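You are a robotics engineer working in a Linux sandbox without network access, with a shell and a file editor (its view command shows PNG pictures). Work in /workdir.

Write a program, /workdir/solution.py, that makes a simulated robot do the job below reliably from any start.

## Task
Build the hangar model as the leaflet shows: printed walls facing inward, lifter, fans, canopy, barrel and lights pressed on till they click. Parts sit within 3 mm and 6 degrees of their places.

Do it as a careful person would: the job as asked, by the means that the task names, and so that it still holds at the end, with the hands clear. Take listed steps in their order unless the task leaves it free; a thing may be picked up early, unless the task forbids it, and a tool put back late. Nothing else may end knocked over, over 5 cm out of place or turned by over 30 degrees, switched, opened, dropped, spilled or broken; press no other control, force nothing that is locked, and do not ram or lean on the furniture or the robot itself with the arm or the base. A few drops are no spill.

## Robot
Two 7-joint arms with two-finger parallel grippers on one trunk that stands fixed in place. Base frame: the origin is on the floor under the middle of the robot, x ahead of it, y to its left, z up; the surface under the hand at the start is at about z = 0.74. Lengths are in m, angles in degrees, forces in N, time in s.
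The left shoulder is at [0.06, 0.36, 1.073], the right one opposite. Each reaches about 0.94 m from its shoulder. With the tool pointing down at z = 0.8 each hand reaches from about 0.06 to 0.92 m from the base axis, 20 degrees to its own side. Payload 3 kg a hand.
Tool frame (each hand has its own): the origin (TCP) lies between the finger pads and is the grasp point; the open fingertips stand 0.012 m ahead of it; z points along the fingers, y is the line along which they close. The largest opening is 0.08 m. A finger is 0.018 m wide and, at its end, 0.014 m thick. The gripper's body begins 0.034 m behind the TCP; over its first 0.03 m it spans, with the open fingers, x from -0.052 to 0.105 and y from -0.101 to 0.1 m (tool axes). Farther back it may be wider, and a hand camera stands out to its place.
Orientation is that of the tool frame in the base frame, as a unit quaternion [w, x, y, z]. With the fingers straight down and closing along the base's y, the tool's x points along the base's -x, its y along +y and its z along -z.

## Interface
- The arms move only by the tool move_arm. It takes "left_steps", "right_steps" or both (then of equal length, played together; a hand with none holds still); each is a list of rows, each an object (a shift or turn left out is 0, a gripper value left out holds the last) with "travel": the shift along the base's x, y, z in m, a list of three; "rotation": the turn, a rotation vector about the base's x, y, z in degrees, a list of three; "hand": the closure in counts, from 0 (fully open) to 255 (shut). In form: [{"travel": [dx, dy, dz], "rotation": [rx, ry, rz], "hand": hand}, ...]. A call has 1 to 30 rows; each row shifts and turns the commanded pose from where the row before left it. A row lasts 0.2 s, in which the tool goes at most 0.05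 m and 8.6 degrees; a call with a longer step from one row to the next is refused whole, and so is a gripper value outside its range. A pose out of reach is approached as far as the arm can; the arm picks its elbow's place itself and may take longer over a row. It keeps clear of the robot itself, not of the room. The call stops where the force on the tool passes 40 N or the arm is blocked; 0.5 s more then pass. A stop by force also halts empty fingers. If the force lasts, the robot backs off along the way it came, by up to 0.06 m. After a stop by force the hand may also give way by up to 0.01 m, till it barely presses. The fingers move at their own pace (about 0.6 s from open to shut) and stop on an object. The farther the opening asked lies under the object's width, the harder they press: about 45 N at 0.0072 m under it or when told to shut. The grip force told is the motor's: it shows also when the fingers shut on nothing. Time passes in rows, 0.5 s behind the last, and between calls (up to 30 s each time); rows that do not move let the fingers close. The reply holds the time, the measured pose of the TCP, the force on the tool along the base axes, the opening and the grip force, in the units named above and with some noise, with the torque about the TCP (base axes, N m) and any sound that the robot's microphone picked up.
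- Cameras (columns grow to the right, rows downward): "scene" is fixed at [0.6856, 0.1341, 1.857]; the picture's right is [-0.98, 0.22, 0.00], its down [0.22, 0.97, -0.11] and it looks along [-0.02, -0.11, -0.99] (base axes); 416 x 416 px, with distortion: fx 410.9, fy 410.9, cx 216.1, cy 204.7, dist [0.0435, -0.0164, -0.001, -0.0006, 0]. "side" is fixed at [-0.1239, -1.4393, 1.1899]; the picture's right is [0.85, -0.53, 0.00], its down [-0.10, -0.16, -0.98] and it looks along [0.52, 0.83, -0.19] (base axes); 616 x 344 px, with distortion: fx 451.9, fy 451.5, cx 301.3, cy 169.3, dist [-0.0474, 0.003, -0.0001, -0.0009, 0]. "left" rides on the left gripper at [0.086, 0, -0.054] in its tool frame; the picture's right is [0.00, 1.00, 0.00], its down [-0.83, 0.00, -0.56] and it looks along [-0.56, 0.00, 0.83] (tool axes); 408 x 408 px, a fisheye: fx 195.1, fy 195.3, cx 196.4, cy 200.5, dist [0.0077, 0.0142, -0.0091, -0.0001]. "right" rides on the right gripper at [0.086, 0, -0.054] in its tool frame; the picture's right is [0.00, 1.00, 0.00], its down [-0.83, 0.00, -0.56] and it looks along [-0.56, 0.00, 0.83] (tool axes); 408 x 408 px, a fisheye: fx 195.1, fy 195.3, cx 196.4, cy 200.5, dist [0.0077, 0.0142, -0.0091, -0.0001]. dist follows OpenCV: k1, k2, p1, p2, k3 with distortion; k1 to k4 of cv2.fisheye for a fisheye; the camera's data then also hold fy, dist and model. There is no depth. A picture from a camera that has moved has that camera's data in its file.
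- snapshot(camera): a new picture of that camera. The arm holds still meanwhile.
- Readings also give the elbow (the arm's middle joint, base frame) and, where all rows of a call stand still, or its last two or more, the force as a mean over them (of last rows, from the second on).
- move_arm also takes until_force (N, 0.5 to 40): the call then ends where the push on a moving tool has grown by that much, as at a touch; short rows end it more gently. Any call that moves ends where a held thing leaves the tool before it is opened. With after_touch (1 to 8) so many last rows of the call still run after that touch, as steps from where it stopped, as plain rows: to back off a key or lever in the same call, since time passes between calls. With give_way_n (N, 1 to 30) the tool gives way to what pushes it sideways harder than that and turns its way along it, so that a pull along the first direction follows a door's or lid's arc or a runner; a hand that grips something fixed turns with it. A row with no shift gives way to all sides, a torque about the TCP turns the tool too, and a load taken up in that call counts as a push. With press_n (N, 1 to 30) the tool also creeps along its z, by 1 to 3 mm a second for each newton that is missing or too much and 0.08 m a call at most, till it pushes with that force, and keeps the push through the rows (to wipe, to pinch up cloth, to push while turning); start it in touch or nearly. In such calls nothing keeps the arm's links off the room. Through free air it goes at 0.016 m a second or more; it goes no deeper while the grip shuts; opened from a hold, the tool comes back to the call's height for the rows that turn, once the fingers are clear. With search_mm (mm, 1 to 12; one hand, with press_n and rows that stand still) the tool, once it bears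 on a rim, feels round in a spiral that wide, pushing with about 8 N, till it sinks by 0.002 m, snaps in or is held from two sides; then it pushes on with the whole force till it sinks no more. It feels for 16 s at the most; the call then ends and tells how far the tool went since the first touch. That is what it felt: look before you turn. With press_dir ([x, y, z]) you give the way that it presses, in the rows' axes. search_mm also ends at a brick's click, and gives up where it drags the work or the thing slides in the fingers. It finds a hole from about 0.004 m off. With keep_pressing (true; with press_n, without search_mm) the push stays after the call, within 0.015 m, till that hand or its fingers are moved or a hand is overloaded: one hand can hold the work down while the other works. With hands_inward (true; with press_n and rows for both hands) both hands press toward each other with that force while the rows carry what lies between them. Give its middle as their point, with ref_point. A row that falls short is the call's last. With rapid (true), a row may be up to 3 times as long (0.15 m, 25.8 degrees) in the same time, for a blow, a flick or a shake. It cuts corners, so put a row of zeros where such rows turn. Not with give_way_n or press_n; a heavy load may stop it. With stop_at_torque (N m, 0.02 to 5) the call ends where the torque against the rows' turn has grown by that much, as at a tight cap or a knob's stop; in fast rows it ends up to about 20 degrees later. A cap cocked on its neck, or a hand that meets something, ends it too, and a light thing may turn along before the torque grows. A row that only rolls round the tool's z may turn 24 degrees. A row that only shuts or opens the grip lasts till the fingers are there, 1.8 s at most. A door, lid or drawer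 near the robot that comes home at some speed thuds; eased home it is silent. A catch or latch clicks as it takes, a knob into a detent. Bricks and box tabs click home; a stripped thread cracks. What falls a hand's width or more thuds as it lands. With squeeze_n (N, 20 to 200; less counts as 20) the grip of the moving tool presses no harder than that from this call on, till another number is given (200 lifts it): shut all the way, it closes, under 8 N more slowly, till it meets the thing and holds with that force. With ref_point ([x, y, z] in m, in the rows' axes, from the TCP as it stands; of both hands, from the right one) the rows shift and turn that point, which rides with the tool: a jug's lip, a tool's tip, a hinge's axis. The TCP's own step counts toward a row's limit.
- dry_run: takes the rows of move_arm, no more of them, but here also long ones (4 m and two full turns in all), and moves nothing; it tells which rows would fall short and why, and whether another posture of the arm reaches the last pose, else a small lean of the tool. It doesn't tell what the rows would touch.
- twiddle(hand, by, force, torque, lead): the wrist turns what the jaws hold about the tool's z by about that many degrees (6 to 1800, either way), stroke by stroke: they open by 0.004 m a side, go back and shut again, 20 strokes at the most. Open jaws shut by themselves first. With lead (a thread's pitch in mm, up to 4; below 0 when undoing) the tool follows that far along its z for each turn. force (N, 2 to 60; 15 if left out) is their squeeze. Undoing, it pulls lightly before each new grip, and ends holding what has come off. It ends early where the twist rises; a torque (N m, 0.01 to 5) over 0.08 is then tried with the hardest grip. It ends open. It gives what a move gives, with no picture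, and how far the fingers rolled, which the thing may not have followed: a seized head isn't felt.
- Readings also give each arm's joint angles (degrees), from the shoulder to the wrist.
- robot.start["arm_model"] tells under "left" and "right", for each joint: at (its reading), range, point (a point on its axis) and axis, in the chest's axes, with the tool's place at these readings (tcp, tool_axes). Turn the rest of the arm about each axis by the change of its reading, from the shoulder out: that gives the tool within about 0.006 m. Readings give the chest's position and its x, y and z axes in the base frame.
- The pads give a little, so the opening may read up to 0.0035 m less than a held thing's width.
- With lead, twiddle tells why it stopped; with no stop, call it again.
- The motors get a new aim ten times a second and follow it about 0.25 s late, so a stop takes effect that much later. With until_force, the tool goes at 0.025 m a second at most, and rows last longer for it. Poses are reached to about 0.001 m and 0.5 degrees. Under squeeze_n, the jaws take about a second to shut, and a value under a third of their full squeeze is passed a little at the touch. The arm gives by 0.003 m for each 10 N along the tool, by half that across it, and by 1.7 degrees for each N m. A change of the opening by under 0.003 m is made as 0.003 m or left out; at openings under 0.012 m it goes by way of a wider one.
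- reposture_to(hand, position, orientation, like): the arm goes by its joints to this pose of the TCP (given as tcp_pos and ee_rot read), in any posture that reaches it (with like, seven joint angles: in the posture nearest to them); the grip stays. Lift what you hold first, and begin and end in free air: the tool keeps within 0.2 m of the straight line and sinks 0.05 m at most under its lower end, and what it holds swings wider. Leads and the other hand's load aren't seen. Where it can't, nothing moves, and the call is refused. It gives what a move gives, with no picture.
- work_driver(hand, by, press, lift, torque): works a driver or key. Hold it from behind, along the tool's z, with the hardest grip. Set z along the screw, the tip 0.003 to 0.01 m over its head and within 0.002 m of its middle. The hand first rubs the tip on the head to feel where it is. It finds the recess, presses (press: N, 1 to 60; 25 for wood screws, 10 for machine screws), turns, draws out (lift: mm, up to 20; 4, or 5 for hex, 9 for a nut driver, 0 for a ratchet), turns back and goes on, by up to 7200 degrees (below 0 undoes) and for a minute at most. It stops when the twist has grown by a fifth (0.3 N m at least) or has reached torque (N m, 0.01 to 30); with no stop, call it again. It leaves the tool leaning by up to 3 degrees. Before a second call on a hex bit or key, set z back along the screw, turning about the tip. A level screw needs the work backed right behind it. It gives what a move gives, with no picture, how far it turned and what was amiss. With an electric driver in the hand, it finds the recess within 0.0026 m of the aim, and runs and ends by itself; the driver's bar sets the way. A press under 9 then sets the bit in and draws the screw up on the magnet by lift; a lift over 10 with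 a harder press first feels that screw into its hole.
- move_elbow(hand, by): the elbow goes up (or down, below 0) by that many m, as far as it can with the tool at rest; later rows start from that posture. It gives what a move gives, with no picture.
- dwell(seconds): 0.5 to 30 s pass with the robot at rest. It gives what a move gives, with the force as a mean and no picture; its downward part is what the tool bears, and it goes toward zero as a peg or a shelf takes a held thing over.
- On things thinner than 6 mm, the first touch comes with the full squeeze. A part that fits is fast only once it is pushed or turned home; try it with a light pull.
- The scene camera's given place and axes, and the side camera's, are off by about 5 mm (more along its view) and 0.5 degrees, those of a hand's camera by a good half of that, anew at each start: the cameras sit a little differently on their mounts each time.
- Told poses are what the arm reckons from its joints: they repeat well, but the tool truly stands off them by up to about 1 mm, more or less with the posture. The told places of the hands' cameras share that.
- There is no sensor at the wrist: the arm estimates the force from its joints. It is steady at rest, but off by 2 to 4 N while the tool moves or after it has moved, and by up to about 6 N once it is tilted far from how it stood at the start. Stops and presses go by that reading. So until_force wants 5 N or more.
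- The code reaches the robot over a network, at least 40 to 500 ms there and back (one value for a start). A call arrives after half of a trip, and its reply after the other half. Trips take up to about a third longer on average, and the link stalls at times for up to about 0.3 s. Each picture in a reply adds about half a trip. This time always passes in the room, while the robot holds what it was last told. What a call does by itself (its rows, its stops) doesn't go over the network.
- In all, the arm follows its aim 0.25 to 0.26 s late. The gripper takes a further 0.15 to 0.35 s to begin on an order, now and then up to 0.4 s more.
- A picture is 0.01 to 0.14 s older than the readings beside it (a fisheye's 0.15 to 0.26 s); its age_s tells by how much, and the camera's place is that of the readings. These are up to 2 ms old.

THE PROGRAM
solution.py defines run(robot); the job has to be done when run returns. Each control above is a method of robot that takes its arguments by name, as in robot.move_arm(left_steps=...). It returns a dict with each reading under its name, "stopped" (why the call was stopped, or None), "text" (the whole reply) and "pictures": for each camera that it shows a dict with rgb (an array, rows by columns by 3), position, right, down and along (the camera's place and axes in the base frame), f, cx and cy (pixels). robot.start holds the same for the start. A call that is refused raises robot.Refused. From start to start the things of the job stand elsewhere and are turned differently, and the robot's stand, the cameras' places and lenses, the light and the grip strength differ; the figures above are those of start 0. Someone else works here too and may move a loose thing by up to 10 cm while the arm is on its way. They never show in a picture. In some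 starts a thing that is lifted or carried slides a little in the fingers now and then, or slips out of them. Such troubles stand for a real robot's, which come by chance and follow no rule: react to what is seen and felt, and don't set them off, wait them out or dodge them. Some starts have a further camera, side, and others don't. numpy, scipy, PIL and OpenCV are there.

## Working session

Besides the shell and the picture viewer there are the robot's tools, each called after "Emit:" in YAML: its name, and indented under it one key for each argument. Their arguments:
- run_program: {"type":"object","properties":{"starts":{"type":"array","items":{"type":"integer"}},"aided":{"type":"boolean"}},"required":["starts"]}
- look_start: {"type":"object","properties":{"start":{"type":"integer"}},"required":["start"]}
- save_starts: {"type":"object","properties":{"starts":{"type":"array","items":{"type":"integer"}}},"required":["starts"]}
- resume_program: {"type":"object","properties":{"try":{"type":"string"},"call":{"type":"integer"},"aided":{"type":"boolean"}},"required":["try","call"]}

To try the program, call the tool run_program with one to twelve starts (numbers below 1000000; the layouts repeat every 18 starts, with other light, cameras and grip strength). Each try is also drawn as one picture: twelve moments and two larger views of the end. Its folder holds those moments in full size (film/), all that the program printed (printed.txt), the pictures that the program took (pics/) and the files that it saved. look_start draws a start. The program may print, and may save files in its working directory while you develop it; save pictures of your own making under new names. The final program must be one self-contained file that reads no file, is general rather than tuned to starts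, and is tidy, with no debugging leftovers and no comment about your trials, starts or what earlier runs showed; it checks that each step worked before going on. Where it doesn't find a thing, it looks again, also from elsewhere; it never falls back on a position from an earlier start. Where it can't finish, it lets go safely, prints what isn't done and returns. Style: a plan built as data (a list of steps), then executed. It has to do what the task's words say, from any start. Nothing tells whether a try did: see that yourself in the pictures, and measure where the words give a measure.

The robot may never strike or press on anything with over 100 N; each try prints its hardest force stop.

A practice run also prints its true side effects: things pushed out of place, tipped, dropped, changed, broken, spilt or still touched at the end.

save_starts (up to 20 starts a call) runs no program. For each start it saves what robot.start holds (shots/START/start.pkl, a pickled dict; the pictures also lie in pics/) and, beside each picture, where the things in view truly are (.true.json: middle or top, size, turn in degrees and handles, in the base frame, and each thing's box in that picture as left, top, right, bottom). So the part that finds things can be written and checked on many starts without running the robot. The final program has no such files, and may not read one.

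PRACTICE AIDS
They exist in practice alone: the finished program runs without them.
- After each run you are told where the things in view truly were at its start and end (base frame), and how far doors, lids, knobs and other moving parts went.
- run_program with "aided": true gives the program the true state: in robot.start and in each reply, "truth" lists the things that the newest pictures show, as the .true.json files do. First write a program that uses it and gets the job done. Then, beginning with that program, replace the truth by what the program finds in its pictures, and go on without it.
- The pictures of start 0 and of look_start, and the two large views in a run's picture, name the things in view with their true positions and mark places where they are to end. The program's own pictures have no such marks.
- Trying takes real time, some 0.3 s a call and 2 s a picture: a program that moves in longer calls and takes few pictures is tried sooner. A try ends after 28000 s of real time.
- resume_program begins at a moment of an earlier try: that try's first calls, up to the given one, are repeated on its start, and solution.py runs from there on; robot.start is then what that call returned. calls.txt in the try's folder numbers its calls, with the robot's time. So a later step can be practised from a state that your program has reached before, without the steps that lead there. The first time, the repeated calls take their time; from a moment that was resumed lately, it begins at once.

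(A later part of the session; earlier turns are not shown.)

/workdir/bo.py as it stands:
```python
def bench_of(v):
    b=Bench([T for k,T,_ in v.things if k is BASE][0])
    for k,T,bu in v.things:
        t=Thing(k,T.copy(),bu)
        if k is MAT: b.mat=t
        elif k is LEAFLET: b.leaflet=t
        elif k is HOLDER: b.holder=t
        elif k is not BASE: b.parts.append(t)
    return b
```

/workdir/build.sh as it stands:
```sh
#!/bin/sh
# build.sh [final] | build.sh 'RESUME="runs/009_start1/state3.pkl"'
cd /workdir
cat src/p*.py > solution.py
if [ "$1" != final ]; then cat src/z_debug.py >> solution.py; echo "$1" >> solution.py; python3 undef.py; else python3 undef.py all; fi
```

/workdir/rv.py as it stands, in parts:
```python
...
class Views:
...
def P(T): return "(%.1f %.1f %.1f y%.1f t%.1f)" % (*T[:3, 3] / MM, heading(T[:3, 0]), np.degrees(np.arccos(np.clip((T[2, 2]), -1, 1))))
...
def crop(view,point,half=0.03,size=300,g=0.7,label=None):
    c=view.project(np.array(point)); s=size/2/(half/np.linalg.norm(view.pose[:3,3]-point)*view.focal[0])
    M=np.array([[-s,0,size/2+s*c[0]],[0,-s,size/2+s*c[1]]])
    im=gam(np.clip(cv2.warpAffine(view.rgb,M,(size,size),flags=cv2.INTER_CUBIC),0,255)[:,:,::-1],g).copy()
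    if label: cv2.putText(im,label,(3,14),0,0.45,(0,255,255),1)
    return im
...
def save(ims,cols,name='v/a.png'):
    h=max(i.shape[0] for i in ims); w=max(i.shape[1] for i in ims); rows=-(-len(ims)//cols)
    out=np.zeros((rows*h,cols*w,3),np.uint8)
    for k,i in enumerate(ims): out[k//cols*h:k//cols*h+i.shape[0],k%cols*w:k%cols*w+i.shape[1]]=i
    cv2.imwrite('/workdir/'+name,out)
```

View /workdir/v/a.png

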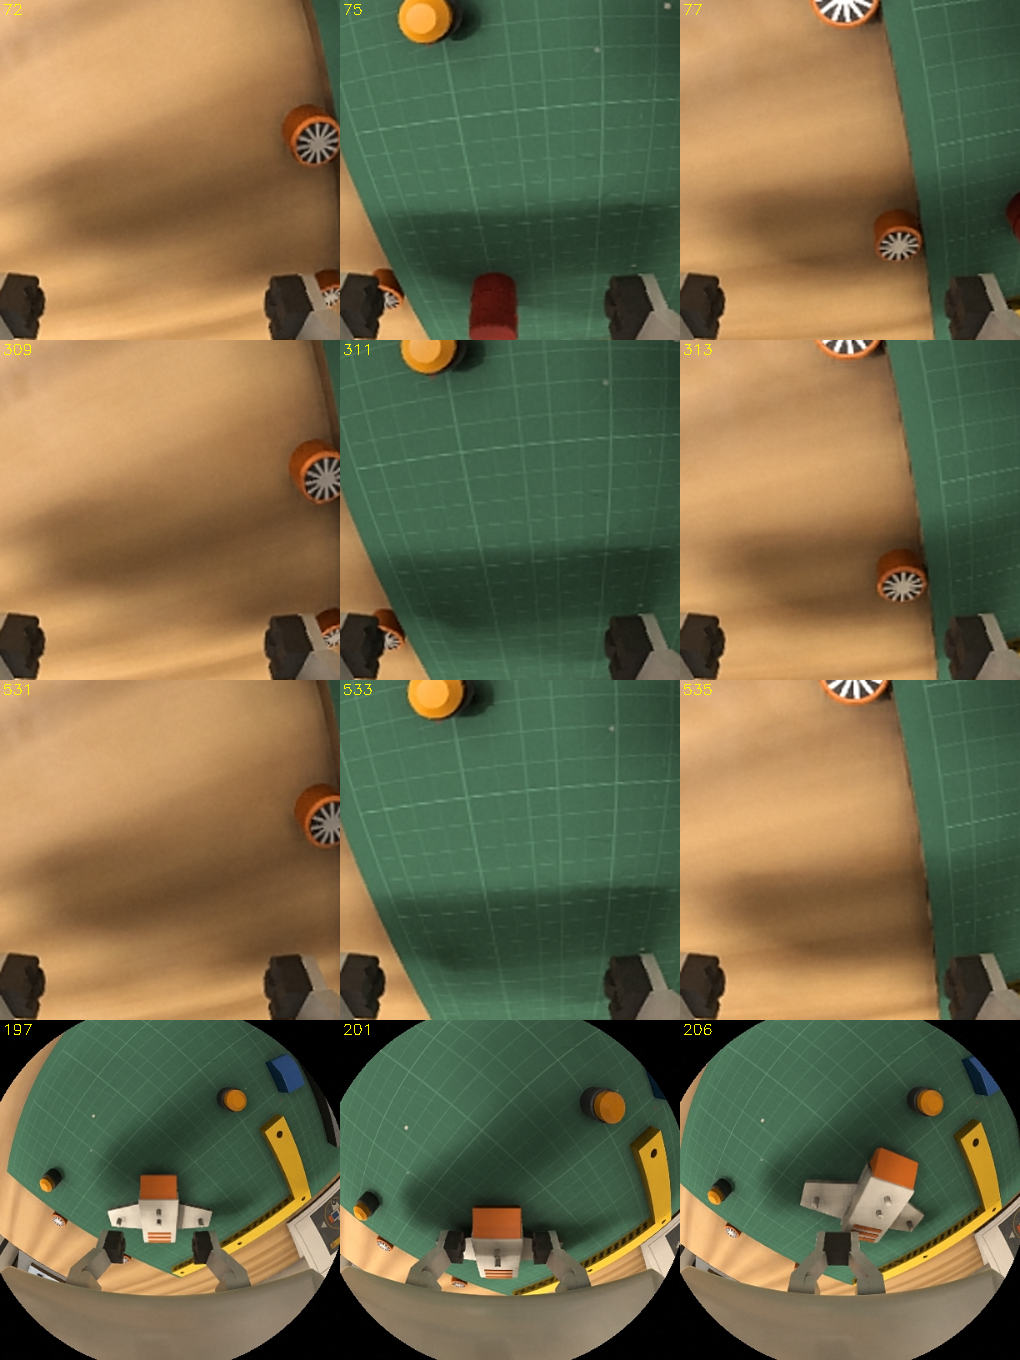

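```bash
cd /workdir && ./build.sh 'ONLY=(0,1,2,3)' && cat src/p4_find.py | sed -n '/^class Floor/,$p'
```

```text
class Floor:
    """The table with the level slabs that lie on it."""

    def __init__(self, slabs):
        self.slabs = [(inverse(slab.pose), slab.kind.shape.solids[0].corners.max(0), slab.pose[2, 3]) for slab in slabs]

    def height(self, points):
        z = np.full(points.shape[:-1], TABLE_Z)
        for back, half, top in self.slabs:
            local = np.abs(apply(back, points))
            z[(local[..., 0] < half[0]) & (local[..., 1] < half[1])] = top
        return z

    def lowered(self, points, poses):
        """The poses raised or lowered till the points just touch."""
        placed, poses = apply(poses, points), poses.copy()
        poses[..., 2, 3] += (self.height(placed) - placed[..., 2]).max(-1)
        return poses

    def rests(self, shape, T):
        """How the thing may lie at about this pose: level or, across a step, leaning."""
        ground = self.height(apply(T, shape.edge))
        found = [self.lowered(shape.edge, T)]
        if np.ptp(ground) == 0:
            return found
        middle = np.average(shape.skin, 0, np.linalg.norm(shape.patch, axis=1))
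        outward = unit(shape.edge[ground < ground.max()].mean(0) - shape.edge[ground == ground.max()].mean(0))
        ways = [np.zeros(3)] + [turn(Z, a)[:3, 0] for a in range(0, 360, 30)]
        for weight in (middle, middle + outward * 0.15 * shape.radius):
            T = found[0]
            for step in [3 * MM] * 6 + [1 * MM] * 4:
                poses = np.array([swung(T, way * step / shape.radius, apply(T, middle)) for way in ways])
                poses = self.lowered(shape.edge, poses)
                T = poses[apply(poses, [weight])[:, 0, 2].argmin()]
            if all(gap(T, other)[1] > 2 for other in found):
                found.append(T)
        return found


def resting(shape, T, slack=1):
    """A prior that keeps the height, within some slack, and unless the thing leans its tilt."""
    up, height = T[2, :3], apply(T, shape.centre)[2]
    play = 1 if np.abs(up).max() > 0.9999 else 8
    spread = 0.15 * MM * np.r_[slack, [play / shape.radius / 4] * 2]
    return lambda S: np.r_[apply(S, shape.centre)[2] - height, S[:2, :3] @ up] / spread


class Witness:
    """A view's evidence for the paints of a shape, with what is known to be something else left out."""

    def __init__(self, view, covers):
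        self.view, self.covers = view.behind(covers), [cover for cover in covers if cover[0] is not MAT.shape]
        mask = view.mask(self.covers)
        self.masks = cv2.merge([mask, 0.6 * mask + 0.4 * view.mask([])])

    def sees(self, point):
        return sample(self.masks, self.view.project(point)[None, None])[0, 0, 0] > 0.5

    def says(self, paint, pixels, goodwill):
        """For each pixel: the evidence, with the goodwill added where it is in sight, and the pixel's weight."""
        said = sample(self.masks, pixels)
        said[..., 0] *= sample(self.view.evidence(paint), pixels) + goodwill
        return said


def ground_evidence(witnesses, paint, grid, goodwill=0.0):
    total = 0
    for witness in witnesses:
        nearness = np.linalg.norm(grid - witness.view.pose[:3, 3], axis=-1, keepdims=True) ** -3
        total = total + nearness * witness.says(paint, witness.view.project(grid), goodwill)
    return np.float32(total[..., 0] / (total[..., 1] + 1))


def paint_score(witnesses, shape, poses, count=None, but=None, goodwill=0.0):
    """For each pose: the evidence summed over the shape's pixels, and the number of these pixels."""
    chosen = np.random.default_rng(0).permutation(len(shape.skin))[:count]
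    total = np.zeros((len(poses), 2))
    for paint in set(shape.paint[chosen]) - {None, but}:
        index = chosen[shape.paint[chosen] == paint]
        for witness in witnesses:
            to_camera = np.float32(inverse(witness.view.pose) @ poses)
            points = apply(to_camera, np.float32(shape.skin[index]))
            facing = -(np.float32(shape.patch[index]) @ to_camera[:, :3, :3].swapaxes(1, 2) * points).sum(-1)
            area = np.maximum(facing, 0) * (points ** 2).sum(-1) ** -1.5 * witness.view.focal.prod()
            total += (witness.says(paint, witness.view.pixels(points), goodwill) * area[..., None]).sum(1)
    return total.T * len(shape.skin) / len(chosen)


def paint_share(witnesses, shape, T):
    """The mean evidence over the shape's pixels. Iron doesn't count, since any shadow looks like it."""
    score, area = paint_score(witnesses, shape, T[None], but="iron")[:, 0]
    return score / (area + 10)


def spun(poses, angles, pivots, places):
    """Poses turned about upright lines through the pivots, which then go to the places."""
    moves = np.tile(np.eye(4), (len(angles), 1, 1))
    moves[:, :3, :3] = Rotation.from_rotvec(np.outer(angles, Z)).as_matrix()
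    moves[:, :2, 3] = (places - (moves[:, :3, :3] @ pivots[..., None])[..., 0])[:, :2]
    return moves @ poses


def differs(kind, A, B):
    shape, angle = kind.shape, gap(A, B)[1]
    if A[:3, 2] @ B[:3, 2] > 0.9:
        angle = abs(wrapped(angle * kind.fold)) / kind.fold
    return angle > 35 or np.linalg.norm(apply(A, shape.centre) - apply(B, shape.centre)) > 0.015


def distinct(kind, poses, scores, count):
    kept = []
    for k in np.argsort(-scores)[:400]:
        if scores[k] > 0 and len(kept) < count and all(differs(kind, poses[k], T) for T in kept):
            kept.append(poses[k])
    return kept


def guesses(kind, up, witnesses, floor, grid, count, rng):
    """Poses with this axis up that fit the paints, drawn at random from where the paints show and then improved."""
    shape = kind.shape
    rest = swung(np.eye(4), swing_onto(up, Z), shape.centre)
    rest[2, 3] -= apply(rest, shape.corners)[:, 2].min()
    skin, facing = apply(rest, shape.skin), np.where(np.isin(shape.paint, ("dark", None)), -1, unit(shape.patch) @ up)
    upward = facing > facing.max() - 0.5
    middle = apply(rest, shape.centre) * (1, 1, 0)
    foot = apply(inverse(rest), [middle] if shape.radius < 0.05 else apply(rest, shape.corners) * (1, 1, 0))
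    drawn = []
    for paint in sorted(set(shape.paint[upward])):
        points = skin[upward & (shape.paint == paint)]
        cells = np.dstack([grid[..., :2], floor.height(grid) + 0.9 * points[:, 2].mean()])
        shown = np.maximum(ground_evidence(witnesses, paint, cells, 0.3), 0) ** 3
        odds = np.float64(shown / (cv2.GaussianBlur(shown, (0, 0), 5) + 0.05)).ravel() + 1e-9
        places = rng.choice(cells.reshape(-1, 3), count * int(100 + 5 * shape.radius / MM), p=odds / odds.sum())
        drawn.append(spun(rest, rng.uniform(0, 2 * np.pi, len(places)), rng.choice(points, len(places)), places))
    poses = floor.lowered(foot, np.concatenate(drawn))
    score, area = paint_score(witnesses, shape, poses, 80, goodwill=0.5)
    poses = np.array(distinct(kind, poses, score / np.sqrt(area + 50), count))
    for step in (6, 6, 4, 3, 2, 1.2, 0.8) * (len(poses) > 0):
        tries = np.repeat(poses, 24, 0)
        noise = rng.normal(0, step * MM, (len(tries), 3)) * (np.arange(len(tries)) % 24 > 0)[:, None]
        pivots = apply(tries, [shape.centre])[:, 0]
        tries = floor.lowered(foot, spun(tries, 2 * noise[:, 2] / shape.radius, pivots, pivots + noise))
        scores = paint_score(witnesses, shape, tries, 200)[0].reshape(-1, 24)
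        poses = tries[24 * np.arange(len(poses)) + scores.argmax(1)]
    return list(poses)


@dataclass
class Sighting:
    pose: np.ndarray
    paint: float
    edges: float

    @property
    def quality(self):
        return self.paint + 2 * self.edges

    @property
    def sound(self):
        return self.quality > 0.85 and self.edges > 0.25

    @property
    def convincing(self):
        return self.sound and self.paint > 0.2


NO_SIGHTING = Sighting(np.eye(4), 0, 0)
PLAIN = 1.6


def sighting_near(kind, witnesses, floor, place):
    """The likeliest pose of a thing of the kind that lies at about this place."""
    shape, rng, grid = kind.shape, np.random.default_rng(1), square_round(place, 0.012 + kind.shape.radius / 2)
    poses = np.array([T for up in kind.ups for T in guesses(kind, up, witnesses, floor, grid, 10, rng)])
    if not len(poses):
        return NO_SIGHTING
    score = paint_score(witnesses, shape, poses, goodwill=0.1)[0]
    for other, T in witnesses[0].covers:
        score *= other.distance(apply(inverse(T) @ poses, shape.skin[::8])).min(1) > -3 * MM
    kept = [rest for T in distinct(kind, poses, score - 0.5 * score.max(), 12) for rest in floor.rests(shape, T)]
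    return judged(kind, witnesses[:3], floor, kept) if kept else NO_SIGHTING


def sightings(kind, witnesses, floor, grid, count=1):
    """What is to be seen at the places where the kind's main paint shows most, the best first."""
    shape, found = kind.shape, []
    paint = Counter(paint for paint in shape.paint if paint not in SHADOWY).most_common(1)[0][0]
    levels = np.array([np.dstack([grid[..., :2], floor.height(grid) + 0.85 * height])
                       for height in {round(np.ptp(shape.corners @ up), 3) for up in kind.ups}])
    shown = np.array([cv2.GaussianBlur(ground_evidence(witnesses, paint, level, 0.15), (3, 3), 0) for level in levels])
    for cell in zip(*np.unravel_index(peaks(shown.max(0), 6, 4 + 3 * count), grid.shape[:2])):
        place = levels[(shown.argmax(0)[cell], *cell)]
        near = sorted((witness for witness in witnesses if witness.sees(place)),
                      key=lambda witness: np.linalg.norm(witness.view.pose[:3, 3] - place))
        if near and not any(seen.quality > PLAIN and shape.distance(apply(inverse(seen.pose), place)) < 6 * MM
                            for seen in found):
            found.append(sighting_near(kind, near[:4], floor, place))
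    return sorted(found, key=lambda seen: -seen.quality)


def socket_evidence(views, T):
    """How strongly the views show a hole in the middle of a round part's underside; below 0 where it is blank."""
    total = 0.0
    for view in views:
        facing = unit(T[:3, 3] - view.pose[:3, 3]) @ T[:3, 2]
        hole, rim = (view.colours(apply(T, np.vstack([circle(r, 0, n=12) for r in radii]) * MM)).sum(1)
                     for radii in ((0.8, 1.8), (4.5, 5.5)))
        if facing > 0.25 and len(hole) == len(rim) == 24:
            total += facing * min(1 - np.percentile(hole, 20) / np.median(rim) - 0.1, 0.1)
    return total


def refits(views, floor, shape, T):
    """Fits from poses nearby, and with one side of the thing propped up; that freedom is docked from the share."""
    ways = [turn(Z, angle)[:3, 0] * MM for angle in range(0, 360, 45)]
    beside = [shifted(T, 2.5 * way) for way in ways]
    propped = [floor.lowered(shape.edge, swung(T, way * rise / shape.radius, apply(T, shape.centre)))
               for way in ways for rise in (4, 9)]
    for poses, slack, docked in ((beside, 1, 0), (propped, 5, 0.1)):
        S, share = max((fit_edges(views, shape, S, resting(shape, S, slack)) for S in poses), key=lambda fit: fit[1])
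        yield S, share - docked


def judged(kind, witnesses, floor, poses):
    """Fits each pose to the edges. Gives the result that explains the pictures best."""
    shape, views = kind.shape, [witness.view for witness in witnesses]

    def reverse(T):
        return swung(T, np.pi * T[:3, 0], apply(T, shape.centre))

    if kind is PILLAR:
        poses = [T @ turn(Z, a) for T in poses for a in (range(0, 90, 15) if T[2, 2] > 0.9 else [0])]
    fits = [fit_edges(views, shape, T, resting(shape, T), (4, 3, 2, 1.5)) for T in poses]
    T, share = max(fits, key=lambda fit: fit[1])
    if 0.2 < share < 0.55:
        fits += refits(views, floor, shape, T)
    if kind is BARREL:
        fits = [(max(T, reverse(T), key=lambda S: socket_evidence(views, S)), share) for T, share in fits]
    elif kind.fold == ROUND:
        T = reverse(max(fits, key=lambda fit: fit[1])[0])
        fits.append(fit_edges(views, shape, T, resting(shape, T), (2, 1.5)))
    score, area = paint_score(witnesses, shape, np.array([T for T, _ in fits]))
    T, share = fits[np.argmax(0.5 * score / (area.max() + 1) + [share for _, share in fits])]
    return Sighting(T, paint_share(witnesses, shape, T), share)


def standing_fits(kind, witnesses, poses):
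    """Fits for a wall that stands at about one of the poses. Those in which it leans otherwise count less."""
    shape, views = kind.shape, [witness.view for witness in witnesses]
    for T, slide in itertools.product(poses, (0, -6, 6)):
        along = unit(np.cross(T[:3, 1], Z))
        T = shifted(T, along * slide * MM)
        yield fit_edges(views, shape, T, resting(shape, T))
        for lean in (-0.18, -0.08, 0.08, 0.18):
            S = swung(T, along * lean, apply(T, shape.centre) - Z * 0.035)
            S, share = fit_edges(views, shape, S, reaches=(10, 8, 6, 4, 3, 2, 1.5))
            yield S, share - 0.06


def tumbled(kind, witnesses, floor, place):
    """Poses that fit the paints for a part that has fallen near this place, where it may lean on anything."""
    shape, rng = kind.shape, np.random.default_rng(1)
    for T in [T for up in kind.ups for T in guesses(kind, up, witnesses, floor, square_round(place, 0.15), 6, rng)]:
        for step in np.linspace(12, 1, 24) * MM:
            tries = [T] + [shifted(swung(T, 1.5 * noise[:3] / shape.radius, apply(T, shape.centre)), noise[3:])
                           for noise in rng.normal(0, step, (40, 6))]
            T = tries[paint_score(witnesses, shape, np.array(tries), 400)[0].argmax()]
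        yield T


def free_fit(witnesses, shape, T):
    return fit_edges([witness.view for witness in witnesses], shape, T, reaches=(12, 10, 8, 6, 4, 3, 2, 1.5))


def leaning_sightings(kind, witnesses, poses):
    """Sightings at any tilt; that freedom is docked from the share."""
    fits = [free_fit(witnesses, kind.shape, T) for T in poses]
    return [Sighting(T, paint_share(witnesses, kind.shape, T), share - 0.25) for T, share in fits]


def fallen_fits(kind, witnesses, floor, poses):
    """Fits for a fallen wall. One that nearly lies flat is taken to do so."""
    shape = kind.shape
    for T in poses:
        for S, share in (free_fit(witnesses, shape, S) for S in T @ quarter_turns(shape)):
            flat = swung(S, swing_onto(S[:3, 1] * np.sign(S[2, 1]), Z), apply(S, shape.centre))
            flat = floor.lowered(shape.corners, flat)
            yield flat if np.less(gap(S, flat), (3 * MM, 2.5)).all() else S, share


def quarter_turns(shape):
    return np.array([swung(np.eye(4), Y * k * np.pi / 2, shape.centre) for k in range(4)])
```

Emit:
run_program:
  starts: [163]
  aided: true

```text
start 163: the program ran to its end; ended at 1659 s after 698 calls; force stops 0; side effects: none; picture: runs/047_start163/film.png
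truly, at the start (base frame, m): grooved pillar middle [0.662, 0.105, 0.785], turned 86.0 degrees; grooved pillar middle [0.543, -0.079, 0.785], turned 163.0 degrees; grooved pillar middle [0.592, 0.28, 0.785], turned -16.0 degrees; grooved pillar middle [0.722, 0.264, 0.785], turned -52.0 degrees; door wall panel middle [0.646, 0.185, 0.79], turned -90.0 degrees; pipe wall panel middle [0.698, 0.185, 0.79], turned -90.0 degrees; window wall panel middle [0.75, 0.185, 0.79], turned -90.0 degrees; corner rail middle [0.736, -0.365, 0.755], turned -90.0 degrees; warning light middle [0.641, -0.288, 0.76], turned -86.0 degrees; warning light middle [0.576, -0.441, 0.76], turned -121.0 degrees; lifter hull middle [0.561, -0.297, 0.763], turned 29.0 degrees; cockpit canopy middle [0.652, -0.235, 0.757], turned 172.0 degrees; fuel barrel middle [0.703, -0.44, 0.765], turned -90.0 degrees; lift fan middle [0.604, -0.5, 0.747], turned -67.0 degrees; lift fan middle [0.706, -0.501, 0.746], turned 170.0 degrees; slotted wall holder middle [0.698, 0.185, 0.76], turned -90.0 degrees
truly, at the end (base frame, m): grooved pillar middle [0.662, 0.105, 0.785], turned 86.0 degrees; grooved pillar middle [0.543, -0.079, 0.785], turned 163.0 degrees; grooved pillar middle [0.592, 0.28, 0.785], turned -16.0 degrees; grooved pillar middle [0.722, 0.264, 0.785], turned -52.0 degrees; door wall panel middle [0.646, 0.185, 0.79], turned -90.0 degrees; pipe wall panel middle [0.698, 0.185, 0.79], turned -90.0 degrees; window wall panel middle [0.75, 0.185, 0.79], turned -90.0 degrees; corner rail middle [0.736, -0.365, 0.755], turned -90.0 degrees; warning light middle [0.641, -0.288, 0.76], turned -86.0 degrees; warning light middle [0.576, -0.441, 0.76], turned -121.0 degrees; lifter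 hull middle [0.639, -0.117, 0.78], turned -90.0 degrees; cockpit canopy middle [0.652, -0.235, 0.757], turned 172.0 degrees; fuel barrel middle [0.683, -0.04, 0.782], turned 0.0 degrees; lift fan middle [0.598, -0.1, 0.778], turned 71.0 degrees; lift fan middle [0.68, -0.1, 0.779], turned 91.0 degrees
#253 trouble: no fan is to be seen
#350 trouble: the fan isn't where it was
#397 trouble: no fan is to be seen
#631 trouble: the right arm: stopped in row 7 (right hand): the force on the tool changed by as much as 
#633 trouble: the right arm: stopped in row 10 (right hand): the held thing left the tool; the commanded
The hangar is built.
calls 698 views 246 clock 1659.2 real 1755 cpu 216
```

```bash
cd /workdir && cat rv.py | head -60; cat t77.py; grep -nE "follow|find_missing|TROUBLE|STEP|study|drag|pick|set_down|^#[0-9]+ +=" runs/047_start163/log.txt | cut -c1-190 | sed -n 1,110p
```

```text
# helper: load a run's views
exec(open('/workdir/dev.py').read())
import pickle,glob
KINDS = {k.name: k for k in [MAT, BASE, LEAFLET, HOLDER, *WALLS, *KIT]}
SHAPES = {**{k.name: k.shape for k in KINDS.values()}, "post": POST_SHAPE, "palm": PALM, "f1": FINGERS[1], "f2": FINGERS[-1]}
def load(path):
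    class Un(pickle.Unpickler):
        def persistent_load(self, p): return {"kind": KINDS, "shape": SHAPES, "robot": {0: None}, "class": globals()}[p[0]][p[1]]
    return Un(open(path, "rb")).load()
def _vset(v, d):
    v.__dict__.update(d); v.evidences = {}
    v.rgb = cv2.GaussianBlur(np.float32(cv2.imdecode(d["png"], 1)), (0, 0), 0.7)
View.__setstate__=_vset
def _vcopy(v): w = View.__new__(View); w.__dict__.update(v.__dict__); return w
View.__copy__ = _vcopy
def rundir(r): return sorted(glob.glob('/workdir/runs/'+r))[0]
class Views:
    def __init__(s,r): s.raw=sum((load(f) for f in sorted(glob.glob(rundir(r)+'/views*.pkl'))),[])
    def __len__(s): return len(s.raw)
    def __getitem__(s,k):
        v=View.__new__(View); _vset(v,s.raw[k]); return v
def P(T): return "(%.1f %.1f %.1f y%.1f t%.1f)" % (*T[:3, 3] / MM, heading(T[:3, 0]), np.degrees(np.arccos(np.clip((T[2, 2]), -1, 1))))
def TW(A, B): t = twist_between(A, B); return "[%.2f %.2f %.2f | %.2f %.2f %.2f]" % (*t[:3] / MM, *np.degrees(t[3:]))
def crop(view,point,half=0.03,size=300,g=0.7,label=None):
    c=view.project(np.array(point)); s=size/2/(half/np.linalg.norm(view.pose[:3,3]-point)*view.focal[0])
    M=np.array([[-s,0,size/2+s*c[0]],[0,-s,size/2+s*c[1]]])
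    im=gam(np.clip(cv2.warpAffine(view.rgb,M,(size,size),flags=cv2.INTER_CUBIC),0,255)[:,:,::-1],g).copy()
    if label: cv2.putText(im,label,(3,14),0,0.45,(0,255,255),1)
    return im
def whole(view,size=408,g=0.7,label=None):
    im=cv2.resize(gam(np.clip(view.rgb,0,255)[::-1,::-1,::-1],g).copy(),(size,size))
    if label: cv2.putText(im,label,(3,14),0,0.45,(0,255,255),1)
    return im
def save(ims,cols,name='v/a.png'):
    h=max(i.shape[0] for i in ims); w=max(i.shape[1] for i in ims); rows=-(-len(ims)//cols)
    out=np.zeros((rows*h,cols*w,3),np.uint8)
    for k,i in enumerate(ims): out[k//cols*h:k//cols*h+i.shape[0],k%cols*w:k%cols*w+i.shape[1]]=i
    cv2.imwrite('/workdir/'+name,out)
# t77.py RUNGLOB name from [max]: Bench.follow on logged study triples vs truth
exec(open('rv.py').read()); exec(open('bo.py').read())
import sys,time,re
TN={'rail':'rail','lifter':'hull','pillar':'pillar','door wall':'door','pipe wall':'pipe','window wall':'window'}
name=sys.argv[2]; _ls=leaning_sightings; used=[]
def leaning_sightings(*a):
    r=_ls(*a); used[:]=r; return r
for d in sorted(glob.glob('runs/'+sys.argv[1])):
    r=d.split('/')[-1]; V=Views(r); L=open(d+'/log.txt').read(); out=[]
    ms=[m for m in re.finditer(r'#(\d+) +follow '+name+r'\((\S+) (\S+) (\S+) y(\S+) \S+ \[v(\d+) v(\d+) v(\d+)\]',L) if int(m[1])>int(sys.argv[3])][:int((sys.argv+[99])[4])]
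    for m in ms:
        ks=list(map(int,m.groups()[5:])); 
        if ks[2]>=len(V): continue
        views=[V[k] for k in ks]; b=bench_of(views[-1]); at=np.array([float(x) for x in m.groups()[1:4]])*MM
        c=[p for p in b.parts if p.kind is KINDS[name] and not p.built and np.linalg.norm(p.pose[:3,3]-at)<MM]
        part=c[0] if c else Thing(KINDS[name],pose(at)@turn(Z,float(m[5])))
        used[:]=[]; t0=time.time(); ok=b.follow(part,views)
        ts=[t for k in ks for t in V.raw[k]['truth'] if TN[name] in t['name']]
        if not ts: continue
        t=min(ts,key=lambda t:np.linalg.norm(part.centre-t['centre']))
        tilt=np.degrees(np.arccos(np.clip(abs(part.pose[2,2]),0,1))); tt=min(t['tilt'],180-t['tilt'])
        e=np.linalg.norm(part.centre-t['centre'])/MM; free=any(s.pose is part.pose for s in used)
        if used or 'wall' in name or not ok or e>2.5 or abs(tilt-tt)>4: out.append('v%d %s%s %.0fmm t%.0f/%d %s%.0fs'%(ks[0],'ok' if ok else 'NO',' FREE' if free else '',e,tilt,tt,'e%.2f '%(max(s.edges for s in used)+.25) if used else '',time.time()-t0))
    print(r,len(ms),' | '.join(out))
16:#15   = [v1 v2 v3 v4 v5] 0.7s
42:#39   = [v12 v13 v14 v15 v16] 0.7s
57:#53   find_missing [v1 v3 v5 v6 v7 v8]
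59:#53   = [barrel(702.8 -439.9 749.9 y169.3 t0.0) rail(735.4 -364.8 749.8 y-90.1 t0.0) rail(735.4 -364.8 749.8 y-90.0 t0.0) canopy(652.3 -235.0 750.0 y171.6 t0.0) pillar(542.9 -79.0 749.8 y
67:#60   follow fan(603.0 -499.3 740.0 y4.3 t0.0) [v23 v24 v25]
68:#60   = True 2.8s
78:#69   follow fan(867.6 137.4 750.4 y4.2 t90.0) [v26 v27 v28]
79:#69   = False 2.9s
113:#101     find_missing [v29 v30 v31 v32 v33 v34]
114:#101     = [] 4.9s
134:#101 STEP 0 barrel(-50, 20, 0) clock 246
139:#103   study barrel(702.8 -439.9 749.9 y169.3 t0.0)
147:#110     follow barrel(702.8 -439.9 749.9 y169.3 t0.0) [v43 v44 v45]
148:#110     = True 0.5s
150:#110     = True 0.1s
152:#110     = True 0.2s
154:#112   = T1.4 right(703.0 -439.8 771.4 y179.8 t0.0) c0.6 op38 > right(683.0 -39.6 787.3 y-89.9 t0.1) c0.8 op38 True 0.1s
155:#112   pick barrel(703.0 -439.8 749.9 y-90.2 t0.0) right(703.0 -439.8 771.4 y179.8 t0.0) c0.6 op38
161:#115       = True 0.1s
162:#115     = (702.9 -439.9 749.9 y-0.2 t0.0) 0.1s
168:#118       = True 0.1s
169:#118     = (703.4 -439.9 749.4 y-0.2 t0.1) 0.2s
190:#131       = True 0.0s
196:#134 = True 3.6s
197:#134 STEP 1 lifter(27.5, -24, 0) clock 322
202:#136   study lifter(560.8 -298.0 749.9 y29.0 t0.0)
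210:#143     follow lifter(560.8 -298.0 749.9 y29.0 t0.0) [v51 v52 v53]
211:#143     = True 0.6s
213:#143     = True 0.2s
215:#143     = True 0.1s
217:#143     = True 0.0s
219:#145   = T4.6 right(568.6 -293.1 770.1 y-151.3 t0.0) c0.6 op48 > right(666.5 -384.8 771.0 y-45.0 t0.0) c0.9 op48 False 0.7s
220:#145   pick lifter(560.7 -297.4 749.6 y28.7 t0.0) right(568.6 -293.1 770.1 y-151.3 t0.0) c0.6 op48
226:#148       = True 0.1s
227:#148     = (561.0 -297.3 749.4 y28.6 t0.0) 0.3s
233:#151       = True 0.1s
234:#151     = (561.2 -297.2 749.4 y28.6 t0.0) 0.4s
237:#153   set_down right(666.5 -384.8 771.0 y-45.0 t0.0) c0.9 op48
245:#158 = False 4.7s
250:#160   study lifter(672.3 -391.8 749.9 y134.9 t0.2)
258:#167     follow lifter(672.3 -391.8 749.9 y134.9 t0.2) [v57 v58 v59]
259:#167     = True 0.6s
261:#167     = True 0.1s
263:#167     = True 0.1s
265:#167     = True 0.1s
267:#169   = T2.2 right(666.0 -385.7 770.3 y134.9 t0.0) c0.6 op48 > right(639.0 -126.5 786.5 y-89.9 t0.1) c1.1 op48 True 0.1s
268:#169   pick lifter(672.4 -392.1 749.8 y134.9 t0.0) right(666.0 -385.7 770.3 y134.9 t0.0) c0.6 op48
274:#172       = True 0.1s
275:#172     = (672.8 -392.2 749.7 y134.9 t0.0) 0.3s
281:#175       = True 0.1s
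282:#175     = (672.8 -392.4 750.0 y134.9 t0.0) 0.4s
303:#188       = True 0.0s
309:#191 = True 6.3s
310:#191 STEP 2 fan(10, 17, 5) clock 456
315:#193   study fan(706.6 -501.5 740.0 y21.0 t0.0)
323:#200     follow fan(706.6 -501.5 740.0 y21.0 t0.0) [v65 v66 v67]
324:#200     = True 0.6s
326:#202   = T6.0 right(706.6 -505.9 759.0 y-86.6 t20.0) c2.7 op36 > right(675.8 -101.0 789.5 y-165.0 t20.1) c1.5 op36 True 2.5s
327:#202   pick fan(706.3 -501.6 740.2 y48.4 t0.0) right(706.6 -505.9 759.0 y-86.6 t20.0) c2.7 op36
333:#205       = True 0.1s
334:#205     = (706.4 -502.0 740.2 y-86.6 t0.1) 0.2s
340:#208       = True 0.1s
341:#208     = (706.3 -501.7 740.0 y-86.6 t0.1) 0.2s
360:#219       = True 0.0s
366:#222 = True 6.7s
367:#222 STEP 3 fan(10, -65, 5) clock 530
402:#253     find_missing [v73 v74 v75 v76 v77 v78]
403:#253     = [] 5.2s
404:#253   TROUBLE no fan is to be seen
447:#291     find_missing [v86 v87 v88 v89 v90 v91]
448:#291     = [] 5.8s
449:#291   TROUBLE no fan is to be seen
488:#325     find_missing [v101 v102 v103 v104 v105 v106]
489:#325     = [fan(867.5 145.2 750.4 y-40.6 t90.0) fan(602.2 -500.2 746.5 y6.9 t16.3)] 4.8s
499:#334     follow fan(867.5 145.2 750.4 y-40.6 t90.0) [v113 v114 v115]
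500:#334     = False 3.2s
510:#343     follow fan(602.2 -500.2 746.5 y6.9 t16.3) [v116 v117 v118]
511:#343     = True 3.0s
512:#343   study fan(604.8 -501.5 741.5 y166.9 t8.2)
520:#350     follow fan(604.8 -501.5 741.5 y166.9 t8.2) [v119 v120 v121]
521:#350     = False 2.7s
522:#350     TROUBLE the fan isn't where it was
565:#388     find_missing [v123 v124 v125 v126 v127 v128]
566:#388     = [fan(901.6 138.0 750.4 y-88.7 t90.0)] 5.4s
576:#397     follow fan(901.6 138.0 750.4 y-88.7 t90.0) [v137 v138 v139]
577:#397     = False 3.2s
578:#397   TROUBLE no fan is to be seen
617:#431     find_missing [v141 v142 v143 v144 v145 v146]
618:#431     = [fan(870.4 133.8 750.4 y-117.4 t90.0)] 4.6s
628:#440     follow fan(870.4 133.8 750.4 y-117.4 t90.0) [v153 v154 v155]
629:#440     = False 2.9s
630:#440   TROUBLE no fan is to be seen
673:#478     find_missing [v157 v158 v159 v160 v161 v162]
674:#478     = [] 4.6s
675:#478   TROUBLE no fan is to be seen
714:#512     find_missing [v172 v173 v174 v175 v176 v177]
715:#512     = [fan(868.7 133.6 750.4 y-89.1 t90.0)] 3.9s
725:#521     follow fan(868.7 133.6 750.4 y-89.1 t90.0) [v184 v185 v186]
726:#521     = False 2.7s
727:#521   TROUBLE no fan is to be seen
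770:#559     find_missing [v188 v189 v190 v191 v192 v193]
771:#559     = [] 4.3s
772:#559   TROUBLE no fan is to be seen
811:#593     find_missing [v203 v204 v205 v206 v207 v208]
812:#593     = [fan(602.2 -500.5 746.0 y-14.3 t14.1) fan(869.5 138.8 750.4 y50.2 t90.0)] 4.2s
820:#600     follow fan(602.2 -500.5 746.0 y-14.3 t14.1) [v215 v216 v217]
821:#600     = True 3.0s
822:#600   study fan(603.3 -495.5 744.6 y76.3 t27.6)
830:#607     follow fan(603.3 -495.5 744.6 y76.3 t27.6) [v218 v219 v220]
831:#607     = True 2.9s
```

```bash
cd /workdir && cat bo.py; cat > t84.py <<'EOF'
exec(open('rv.py').read()); exec(open('bo.py').read())
V=Views('047_start163')
for k in (23,116,119,215,218,221,224,227):
    print(k,[ (t['centre'],t['size'],t['tilt'],t.get('foot_top_z')) for t in V.raw[k]['truth'] if 'fan' in t['name']])
print(P(bench_of(V[119]).mat.pose))
c=np.array([0.604,-0.5,0.747])
save([crop(V[k],c,0.025,300,label=str(k)) for k in (23,24,25,116,117,118,119,120,121,218,219,220)],3)
EOF
python3 t84.py; sed -n 113,133p runs/047_start163/log.txt | cut -c1-150; sed -n '/^FAN/,/^[A-Z]/p;/^LIGHT/,/^[A-Z]/p' src/p2_models.py; sed -n 832,960p runs/047_start163/log.txt | grep -vE "look v|shows|= True 0" | cut -c1-200
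```

```text
def bench_of(v):
    b=Bench([T for k,T,_ in v.things if k is BASE][0])
    for k,T,bu in v.things:
        t=Thing(k,T.copy(),bu)
        if k is MAT: b.mat=t
        elif k is LEAFLET: b.leaflet=t
        elif k is HOLDER: b.holder=t
        elif k is not BASE: b.parts.append(t)
    return b
23 [([0.604, -0.5, 0.747], [0.021, 0.021, 0.013], 1, [0.74, 0.754]), ([0.706, -0.501, 0.746], [0.021, 0.021, 0.013], 0, [0.74, 0.753])]
116 [([0.604, -0.5, 0.747], [0.021, 0.021, 0.013], 1, [0.74, 0.754]), ([0.68, -0.1, 0.778], [0.021, 0.021, 0.013], 0, [0.771, 0.784])]
119 [([0.604, -0.5, 0.747], [0.021, 0.021, 0.013], 1, [0.74, 0.754]), ([0.68, -0.1, 0.778], [0.021, 0.021, 0.013], 0, [0.771, 0.784])]
215 [([0.604, -0.5, 0.747], [0.021, 0.021, 0.013], 1, [0.74, 0.754]), ([0.68, -0.1, 0.778], [0.021, 0.021, 0.013], 0, [0.771, 0.784])]
218 [([0.604, -0.5, 0.747], [0.021, 0.021, 0.013], 1, [0.74, 0.754]), ([0.68, -0.1, 0.778], [0.021, 0.021, 0.013], 0, [0.771, 0.784])]
221 [([0.604, -0.5, 0.747], [0.021, 0.021, 0.013], 1, [0.74, 0.754]), ([0.68, -0.1, 0.778], [0.021, 0.021, 0.013], 0, [0.771, 0.784])]
224 [([0.601, -0.1, 0.79], [0.021, 0.021, 0.013], 9, [0.781, 0.799]), ([0.68, -0.1, 0.778], [0.021, 0.021, 0.013], 0, [0.771, 0.784])]
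227 [([0.603, -0.099, 0.788], [0.021, 0.021, 0.013], 8, [0.779, 0.796]), ([0.68, -0.1, 0.778], [0.021, 0.021, 0.013], 1, [0.772, 0.785])]
(662.8 -90.1 750.0 y-90.0 t0.0)
#101     find_missing [v29 v30 v31 v32 v33 v34]
#101     = [] 4.9s
#101 PARTS 
      mat(662.8 -90.1 750.0 y-90.0 t0.0) 
      base(663.1 -89.6 765.7 y-89.9 t0.1) 
      leaflet(839.8 -85.2 740.0 y-90.0 t0.0) 
      holder(698.0 184.8 750.0 y89.9 t0.0) 
      window wall(750.0 184.7 756.0 y-90.1 t0.0) 
      pipe wall(698.0 184.8 756.0 y-90.1 t0.0) 
      door wall(646.0 184.9 756.0 y-90.1 t0.0) 
      rail(735.4 -364.8 749.8 y-90.1 t0.0) 
      lifter(560.8 -298.0 749.9 y29.0 t0.0) 
      pillar(542.9 -79.0 749.8 y-17.0 t0.0) 
      pillar(722.1 263.9 750.0 y38.6 t0.0) 
      pillar(592.2 279.9 750.0 y-15.9 t0.0) 
      pillar(662.4 105.2 750.0 y85.9 t0.0) 
      barrel(702.8 -439.9 749.9 y169.3 t0.0) 
      canopy(652.3 -235.0 750.0 y171.6 t0.0) 
      light(641.4 -287.4 749.9 y-25.9 t0.0) 
      light(575.6 -440.7 749.9 y-149.0 t0.0) 
      fan(706.6 -501.5 740.0 y21.0 t0.0)
FAN = Kind("fan", fan_shape(), [Grip((0, 0, 7), 20.5), Grip((0, 0, 6.4), 12.8, Z, 0.5)], (Z, X, -Z), ROUND)
CANOPY = Kind("canopy", canopy_shape(), [Grip((0, 0, 7), 20), Grip((0, 0, 6), 26, X, 0.6)], (Z, X, Y, -X, -Y, -Z))
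LIGHT = Kind("light", light_shape(), [Grip((0, 0, 8), 16.2)], (Z, X), ROUND)
WINDOW_WALL = wall_kind("window wall", "pale", [
#607   plan fan(602.1 -501.6 742.5 y-27.9 t11.3) (598.1 -100.2 770.1 y-89.9 t0.1) next_transfer
#609   = T4.8 right(604.2 -500.9 761.8 y77.3 t5.6) c2.5 op36 > right(600.2 -99.6 789.4 y-164.9 t10.0) c1.2 op36 True 3.5s
#609   pick fan(602.1 -501.6 742.5 y-27.9 t11.3) right(604.2 -500.9 761.8 y77.3 t5.6) c2.5 op36
#610     . r move 4 [0. 0. 0.] hand=138 -> [ 690.  -525.2  798.4] F [1.5, -1.1, -0.6] op36.7   
#611     . r move 22 [-85.67  23.64   3.7 ] -> [ 604.6 -501.7  802. ] F [0.2, -1.1, 1.1] op36.7   
#612     resting_pose fan(602.1 -501.6 742.5 y-27.9 t11.3) (602.1 -501.6 742.5 y78.3 t11.3) [v221]
#612     = (603.9 -500.2 742.5 y78.4 t11.2) 0.2s
#613     . r move 17 [  0.     2.96 -37.11] until_force=11 -> [ 606.  -498.9  764.6] F [0.1, -0.7, 0.0] op36.7   
#614     . r move 4 [-1.45  0.17 -2.71] -> [ 604.2 -498.5  762. ] F [-0.3, -0.9, 2.5] op36.7   
#615     resting_pose fan(602.1 -501.6 742.5 y-27.9 t11.3) (603.9 -500.2 742.5 y78.4 t11.2) [v221 v222]
#615     = (604.2 -497.6 741.9 y78.3 t9.4) 0.2s
#616     . r move 4 [0. 0. 0.] hand=255 -> [ 604.  -498.7  762.3] F [-1.3, -1.8, 1.7] op19.4   
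#617     . r move 6 [ 0.  0. 25.] -> [ 604.3 -498.4  786.9] F [-0.1, -1.3, -1.4] op19.4   
#617   fit fan(10, -65, 5) right(600.2 -99.6 789.4 y-164.9 t10.0) c1.2 op36
#617     insert right(600.2 -99.6 789.4 y-164.9 t10.0) c1.2 op36 base(663.0 -90.1 765.0 y-89.9 t0.1) 0.008 [(0.0 0.0 0.0 y0.0 t0.0) (0.0 0.0 0.0 y0.0 t0.0) (1.3 0.0 0.0 y0.0 t0.0) (-1.3 0.0 0.0 y0.0 t
#618       . r move 25 [ -0.88 398.56  32.77] -> [ 602.7 -100.   819. ] F [1.0, -0.7, 0.0] op19.4   
#619       load v223 [0.07 -0.03 0.22 | 0.00 0.07 -0.00] True
#619       fit measure base (663.2 -89.8 765.8 y-89.9 t0.1) [-0.38 0.18 0.75 | -0.06 0.15 0.05] 0.80
#620       . r move 9 [  0.12   0.19 -13.41] until_force=11 -> [602.6 -99.8 805.3] F [0.7, -0.8, 0.7] op19.4   
#621       load v224 [0.19 -0.03 0.53 | 0.01 1.06 0.00] True
#621       fit measure base (663.2 -89.6 765.8 y-89.9 t0.1) [-0.16 0.02 -0.01 | 0.04 -0.03 0.00] 0.81
#621       slide_in right (598.3 -99.8 770.8 y-164.9 t0.1) 0.008 1
#622         . r move 7 [-1.28  0.79 -5.41] until_force=11 -> [601.1 -99.6 800.9] F [0.4, -1.6, 0.7] op19.4   
#623         . r move 9 [ 0.23  0.53 -0.92] until_force=11 -> [601.2 -98.9 799.7] F [-3.4, -3.7, 2.4] op19.4   
#624         . r move 18 [  0.     0.   -17.83] until_force=8 -> [602.  -98.9 799.4] F [-0.2, -1.3, 0.9] op19.4   stopped in row 6 (right hand): the force on the tool changed by as much as was asked; 
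#625         load v225 [-0.21 -0.04 -0.61 | 0.00 -0.98 -0.00] True
#625       = False 0.8s
#626       . r move 6 [ 0.    0.   16.98] -> [601.4 -98.7 816.3] F [0.0, -0.7, -1.0] op19.4   
#627       load v226 [-0.85 0.17 3.13 | -0.01 -9.07 0.00] True
#627       fit measure base (663.1 -89.7 766.1 y-89.9 t0.1) [0.05 -0.13 0.32 | -0.06 0.02 -0.02] 0.80
#628       . r move 9 [  1.37  -0.98 -12.84] until_force=11 -> [603.2 -99.1 803.2] F [0.2, -2.3, -1.5] op19.4   
#629       load v227 [0.34 0.01 -0.28 | -0.00 -0.20 0.00] True
#629       fit measure base (663.4 -89.5 766.0 y-89.8 t0.0) [-0.14 0.28 -0.06 | 0.10 -0.07 0.06] 0.78
#629       slide_in right (598.4 -99.7 771.0 y-164.8 t0.0) 0.008 1
#630         . r move 7 [-0.98  0.45 -5.54] until_force=11 -> [602.1 -98.6 801.6] F [-3.1, -2.5, 6.9] op19.4   
#631         . r move 8 [ 0.11 -0.04 -3.55] until_force=11 -> [602.7 -98.4 801.1] F [0.5, -2.6, -1.2] op19.4   stopped in row 7 (right hand): the force on the tool changed by as much as was asked; the
#631         TROUBLE the right arm: stopped in row 7 (right hand): the force on the tool changed by as much as was asked; the commanded pose now lies on the row's line, as far along as the tool got
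#631 free_hands
#632   . r move 6 [ 0.    0.   24.31] -> [602.5 -98.4 825.2] F [0.6, -1.3, -2.5] op19.4   
#632   set_down right(604.2 -500.9 761.8 y77.3 t5.6) c2.5 op36
#633     . r move 27 [   2.32 -404.82  -42.38] -> [ 603.2 -284.9  853.6] F [-0.2, -0.4, -0.1] op0.0  thud stopped in row 10 (right hand): the held thing left the tool; the commanded pose is now the me
#633     TROUBLE the right arm: stopped in row 10 (right hand): the held thing left the tool; the commanded pose is now the measured one
#633 free_hands
#634   . r move 15 [-83.16 -75.08 279.4 ] -> [ 520.2 -359.8 1132.6] F [-0.7, -0.4, -0.8] op0.0   
#635   . r repo 0 0.0 hand=right position=[0.5200440000000001, -0.35997599999999996, 1.133] orientation=[0, 0, 1, 0] like=[3.1112352540826866, -17.498576216320618, -2.839355037044946, 128.273960381357
#635 look_at_base
#636   . r move 20 [ 145.19  308.13 -206.25] -> [665.8 -51.7 927.1] F [0.4, -1.8, -1.9] op0.0   
#637 carry fan(10, -65, 5)
#637   study fan(599.0 -283.4 750.9 y140.7 t5.0)
#638     . r move 4 [0. 0. 0.] hand=0 -> [665.8 -51.7 927.1] F [0.5, -1.8, -1.9] op79.6   
#639     . r move 19 [ -14.23 -310.93 -121.61] -> [ 651.4 -362.5  805.4] F [-0.5, -1.1, -0.6] op79.6   
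#641     . r move 14 [-22.06 162.79   5.85] -> [ 628.9 -199.3  811.1] F [-0.1, -0.1, -0.6] op79.6   
#643     . r move 12 [ 60.17 -74.43  -5.85] -> [ 689.4 -274.1  805.6] F [-0.1, -0.5, -0.7] op79.6   
#644     follow fan(599.0 -283.4 750.9 y140.7 t5.0) [v229 v230 v231]
#644     = True 1.3s
#645     . r move 4 [0. 0. 0.] hand=0 -> [ 689.4 -274.1  805.6] F [-0.1, -0.5, -0.9] op79.6   
#646     . r move 11 [-33.35 -52.91   3.28] -> [ 655.8 -327.   808.6] F [0.5, -0.3, -0.1] op79.6   
#648     . r move 14 [-77.71 142.02   0.  ] -> [ 578.3 -184.8  808. ] F [-0.9, -0.2, -1.0] op79.6   
#650     . r move 12 [ 80.57 -42.6    0.  ] -> [ 659.4 -227.8  808.1] F [-0.3, -0.6, -0.1] op79.6   
#651     follow fan(569.6 -250.1 760.4 y-94.5 t90.0) [v232 v233 v234]
#651   plan fan(569.6 -250.4 760.4 y-94.2 t89.9) (598.3 -99.6 770.2 y-89.9 t0.0) next_transfer
#653   = T8.3 right(570.6 -235.4 770.0 y-93.7 t39.9) c2.1 op36 > right(563.6 -290.4 771.5 y-135.0 t30.0) c1.5 op36 False 3.2s
#653   pick fan(569.6 -250.4 760.4 y-94.2 t89.9) right(570.6 -235.4 770.0 y-93.7 t39.9) c2.1 op36
#654     . r move 4 [0. 0. 0.] hand=138 -> [ 659.4 -227.8  808.3] F [-0.3, -0.8, 0.1] op36.6   
#655     . r move 25 [-88.04  -7.49   1.61] -> [ 570.7 -234.7  809.7] F [-1.0, -0.4, 0.3] op36.6   
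#656     resting_pose fan(569.6 -250.4 760.4 y-94.2 t89.9) (569.6 -250.4 760.4 y86.3 t89.9) [v235]
#656     = (569.8 -250.3 760.4 y86.3 t89.9) 0.2s
#657     . r move 17 [ -0.11  -0.56 -36.68] until_force=11 -> [ 570.8 -236.1  773.5] F [-2.0, -0.2, 1.2] op36.6   
#658     . r move 4 [-0.21  0.84 -3.48] -> [ 570.4 -234.7  769.9] F [-2.1, -1.6, 0.9] op36.6   
#659     resting_pose fan(569.6 -250.4 760.4 y-94.2 t89.9) (569.8 -250.3 760.4 y86.3 t89.9) [v235 v236]
#659     = (569.6 -250.3 760.3 y86.4 t89.9) 0.2s
#660     . r move 4 [0. 0. 0.] hand=255 -> [ 570.4 -234.7  769.9] F [-1.8, -1.5, 1.3] op19.4   
#661     . r move 6 [ 0.  0. 25.] -> [ 570.3 -234.7  794.5] F [-1.5, -0.3, -0.8] op19.4   
#661   set_down right(563.6 -290.4 771.5 y-135.0 t30.0) c1.5 op36
#662     . r move 25 [ -6.48 -55.13  -2.87] -> [ 563.8 -289.5  791.3] F [0.5, -2.9, -1.6] op19.4 ELBOW[0.2749, -0.481, 1.287]  
#663     load v237 [0.17 -0.02 0.64 | 0.00 0.20 -0.00] True
#664     . r move 14 [  0.     0.   -20.93] until_force=6 -> [ 563.3 -289.2  770.7] F [0.5, -3.5, -1.3] op19.4 ELBOW[0.288, -0.4849, 1.2701]  
#664     let_go right 0.0365
#665       . r move 4 [0. 0. 0.] hand=138 -> [ 563.3 -289.3  770.7] F [0.5, -3.4, -1.3] op36.4 ELBOW[0.288, -0.4849, 1.2701]  
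#666       . r move 7 [ 0.  0. 48.] -> [ 563.5 -289.4  818.3] F [-0.8, -2.4, -2.9] op36.4 ELBOW[0.255, -0.4758, 1.3079]  
#666 = False 7.9s
#666 free_hands
#667   . r move 16 [-43.75 -69.73 313.92] -> [ 519.5 -359.1 1133.1] F [1.2, -1.2, -1.5] op36.4   
#668   . r repo 0 0.0 hand=right position=[0.5200440000000001, -0.35997599999999996, 1.133] orientation=[0, 0, 1, 0] like=[3.1112352540826866, -17.498576216320618, -2.839355037044946, 128.273960381357
#668 carry fan(10, -65, 5)
#668   study fan(565.8 -286.8 753.4 y44.8 t19.9)
#669     . r move 4 [0. 0. 0.] hand=0 -> [ 519.8 -359.9 1133.4] F [0.0, -2.0, -1.1] op80.1   
#670     . r move 28 [  99.14   -5.63 -325.73] -> [ 619.7 -366.2  807.2] F [0.0, -1.1, -1.0] op80.1   
#672     . r move 14 [-22.98 164.38   0.  ] -> [ 597.  -201.5  807.6] F [-0.2, -1.5, -0.1] op80.1   
#674     . r move 12 [ 60.72 -74.99   0.  ] -> [ 657.8 -276.8  807.2] F [0.4, -0.5, 0.2] op80.1   
```

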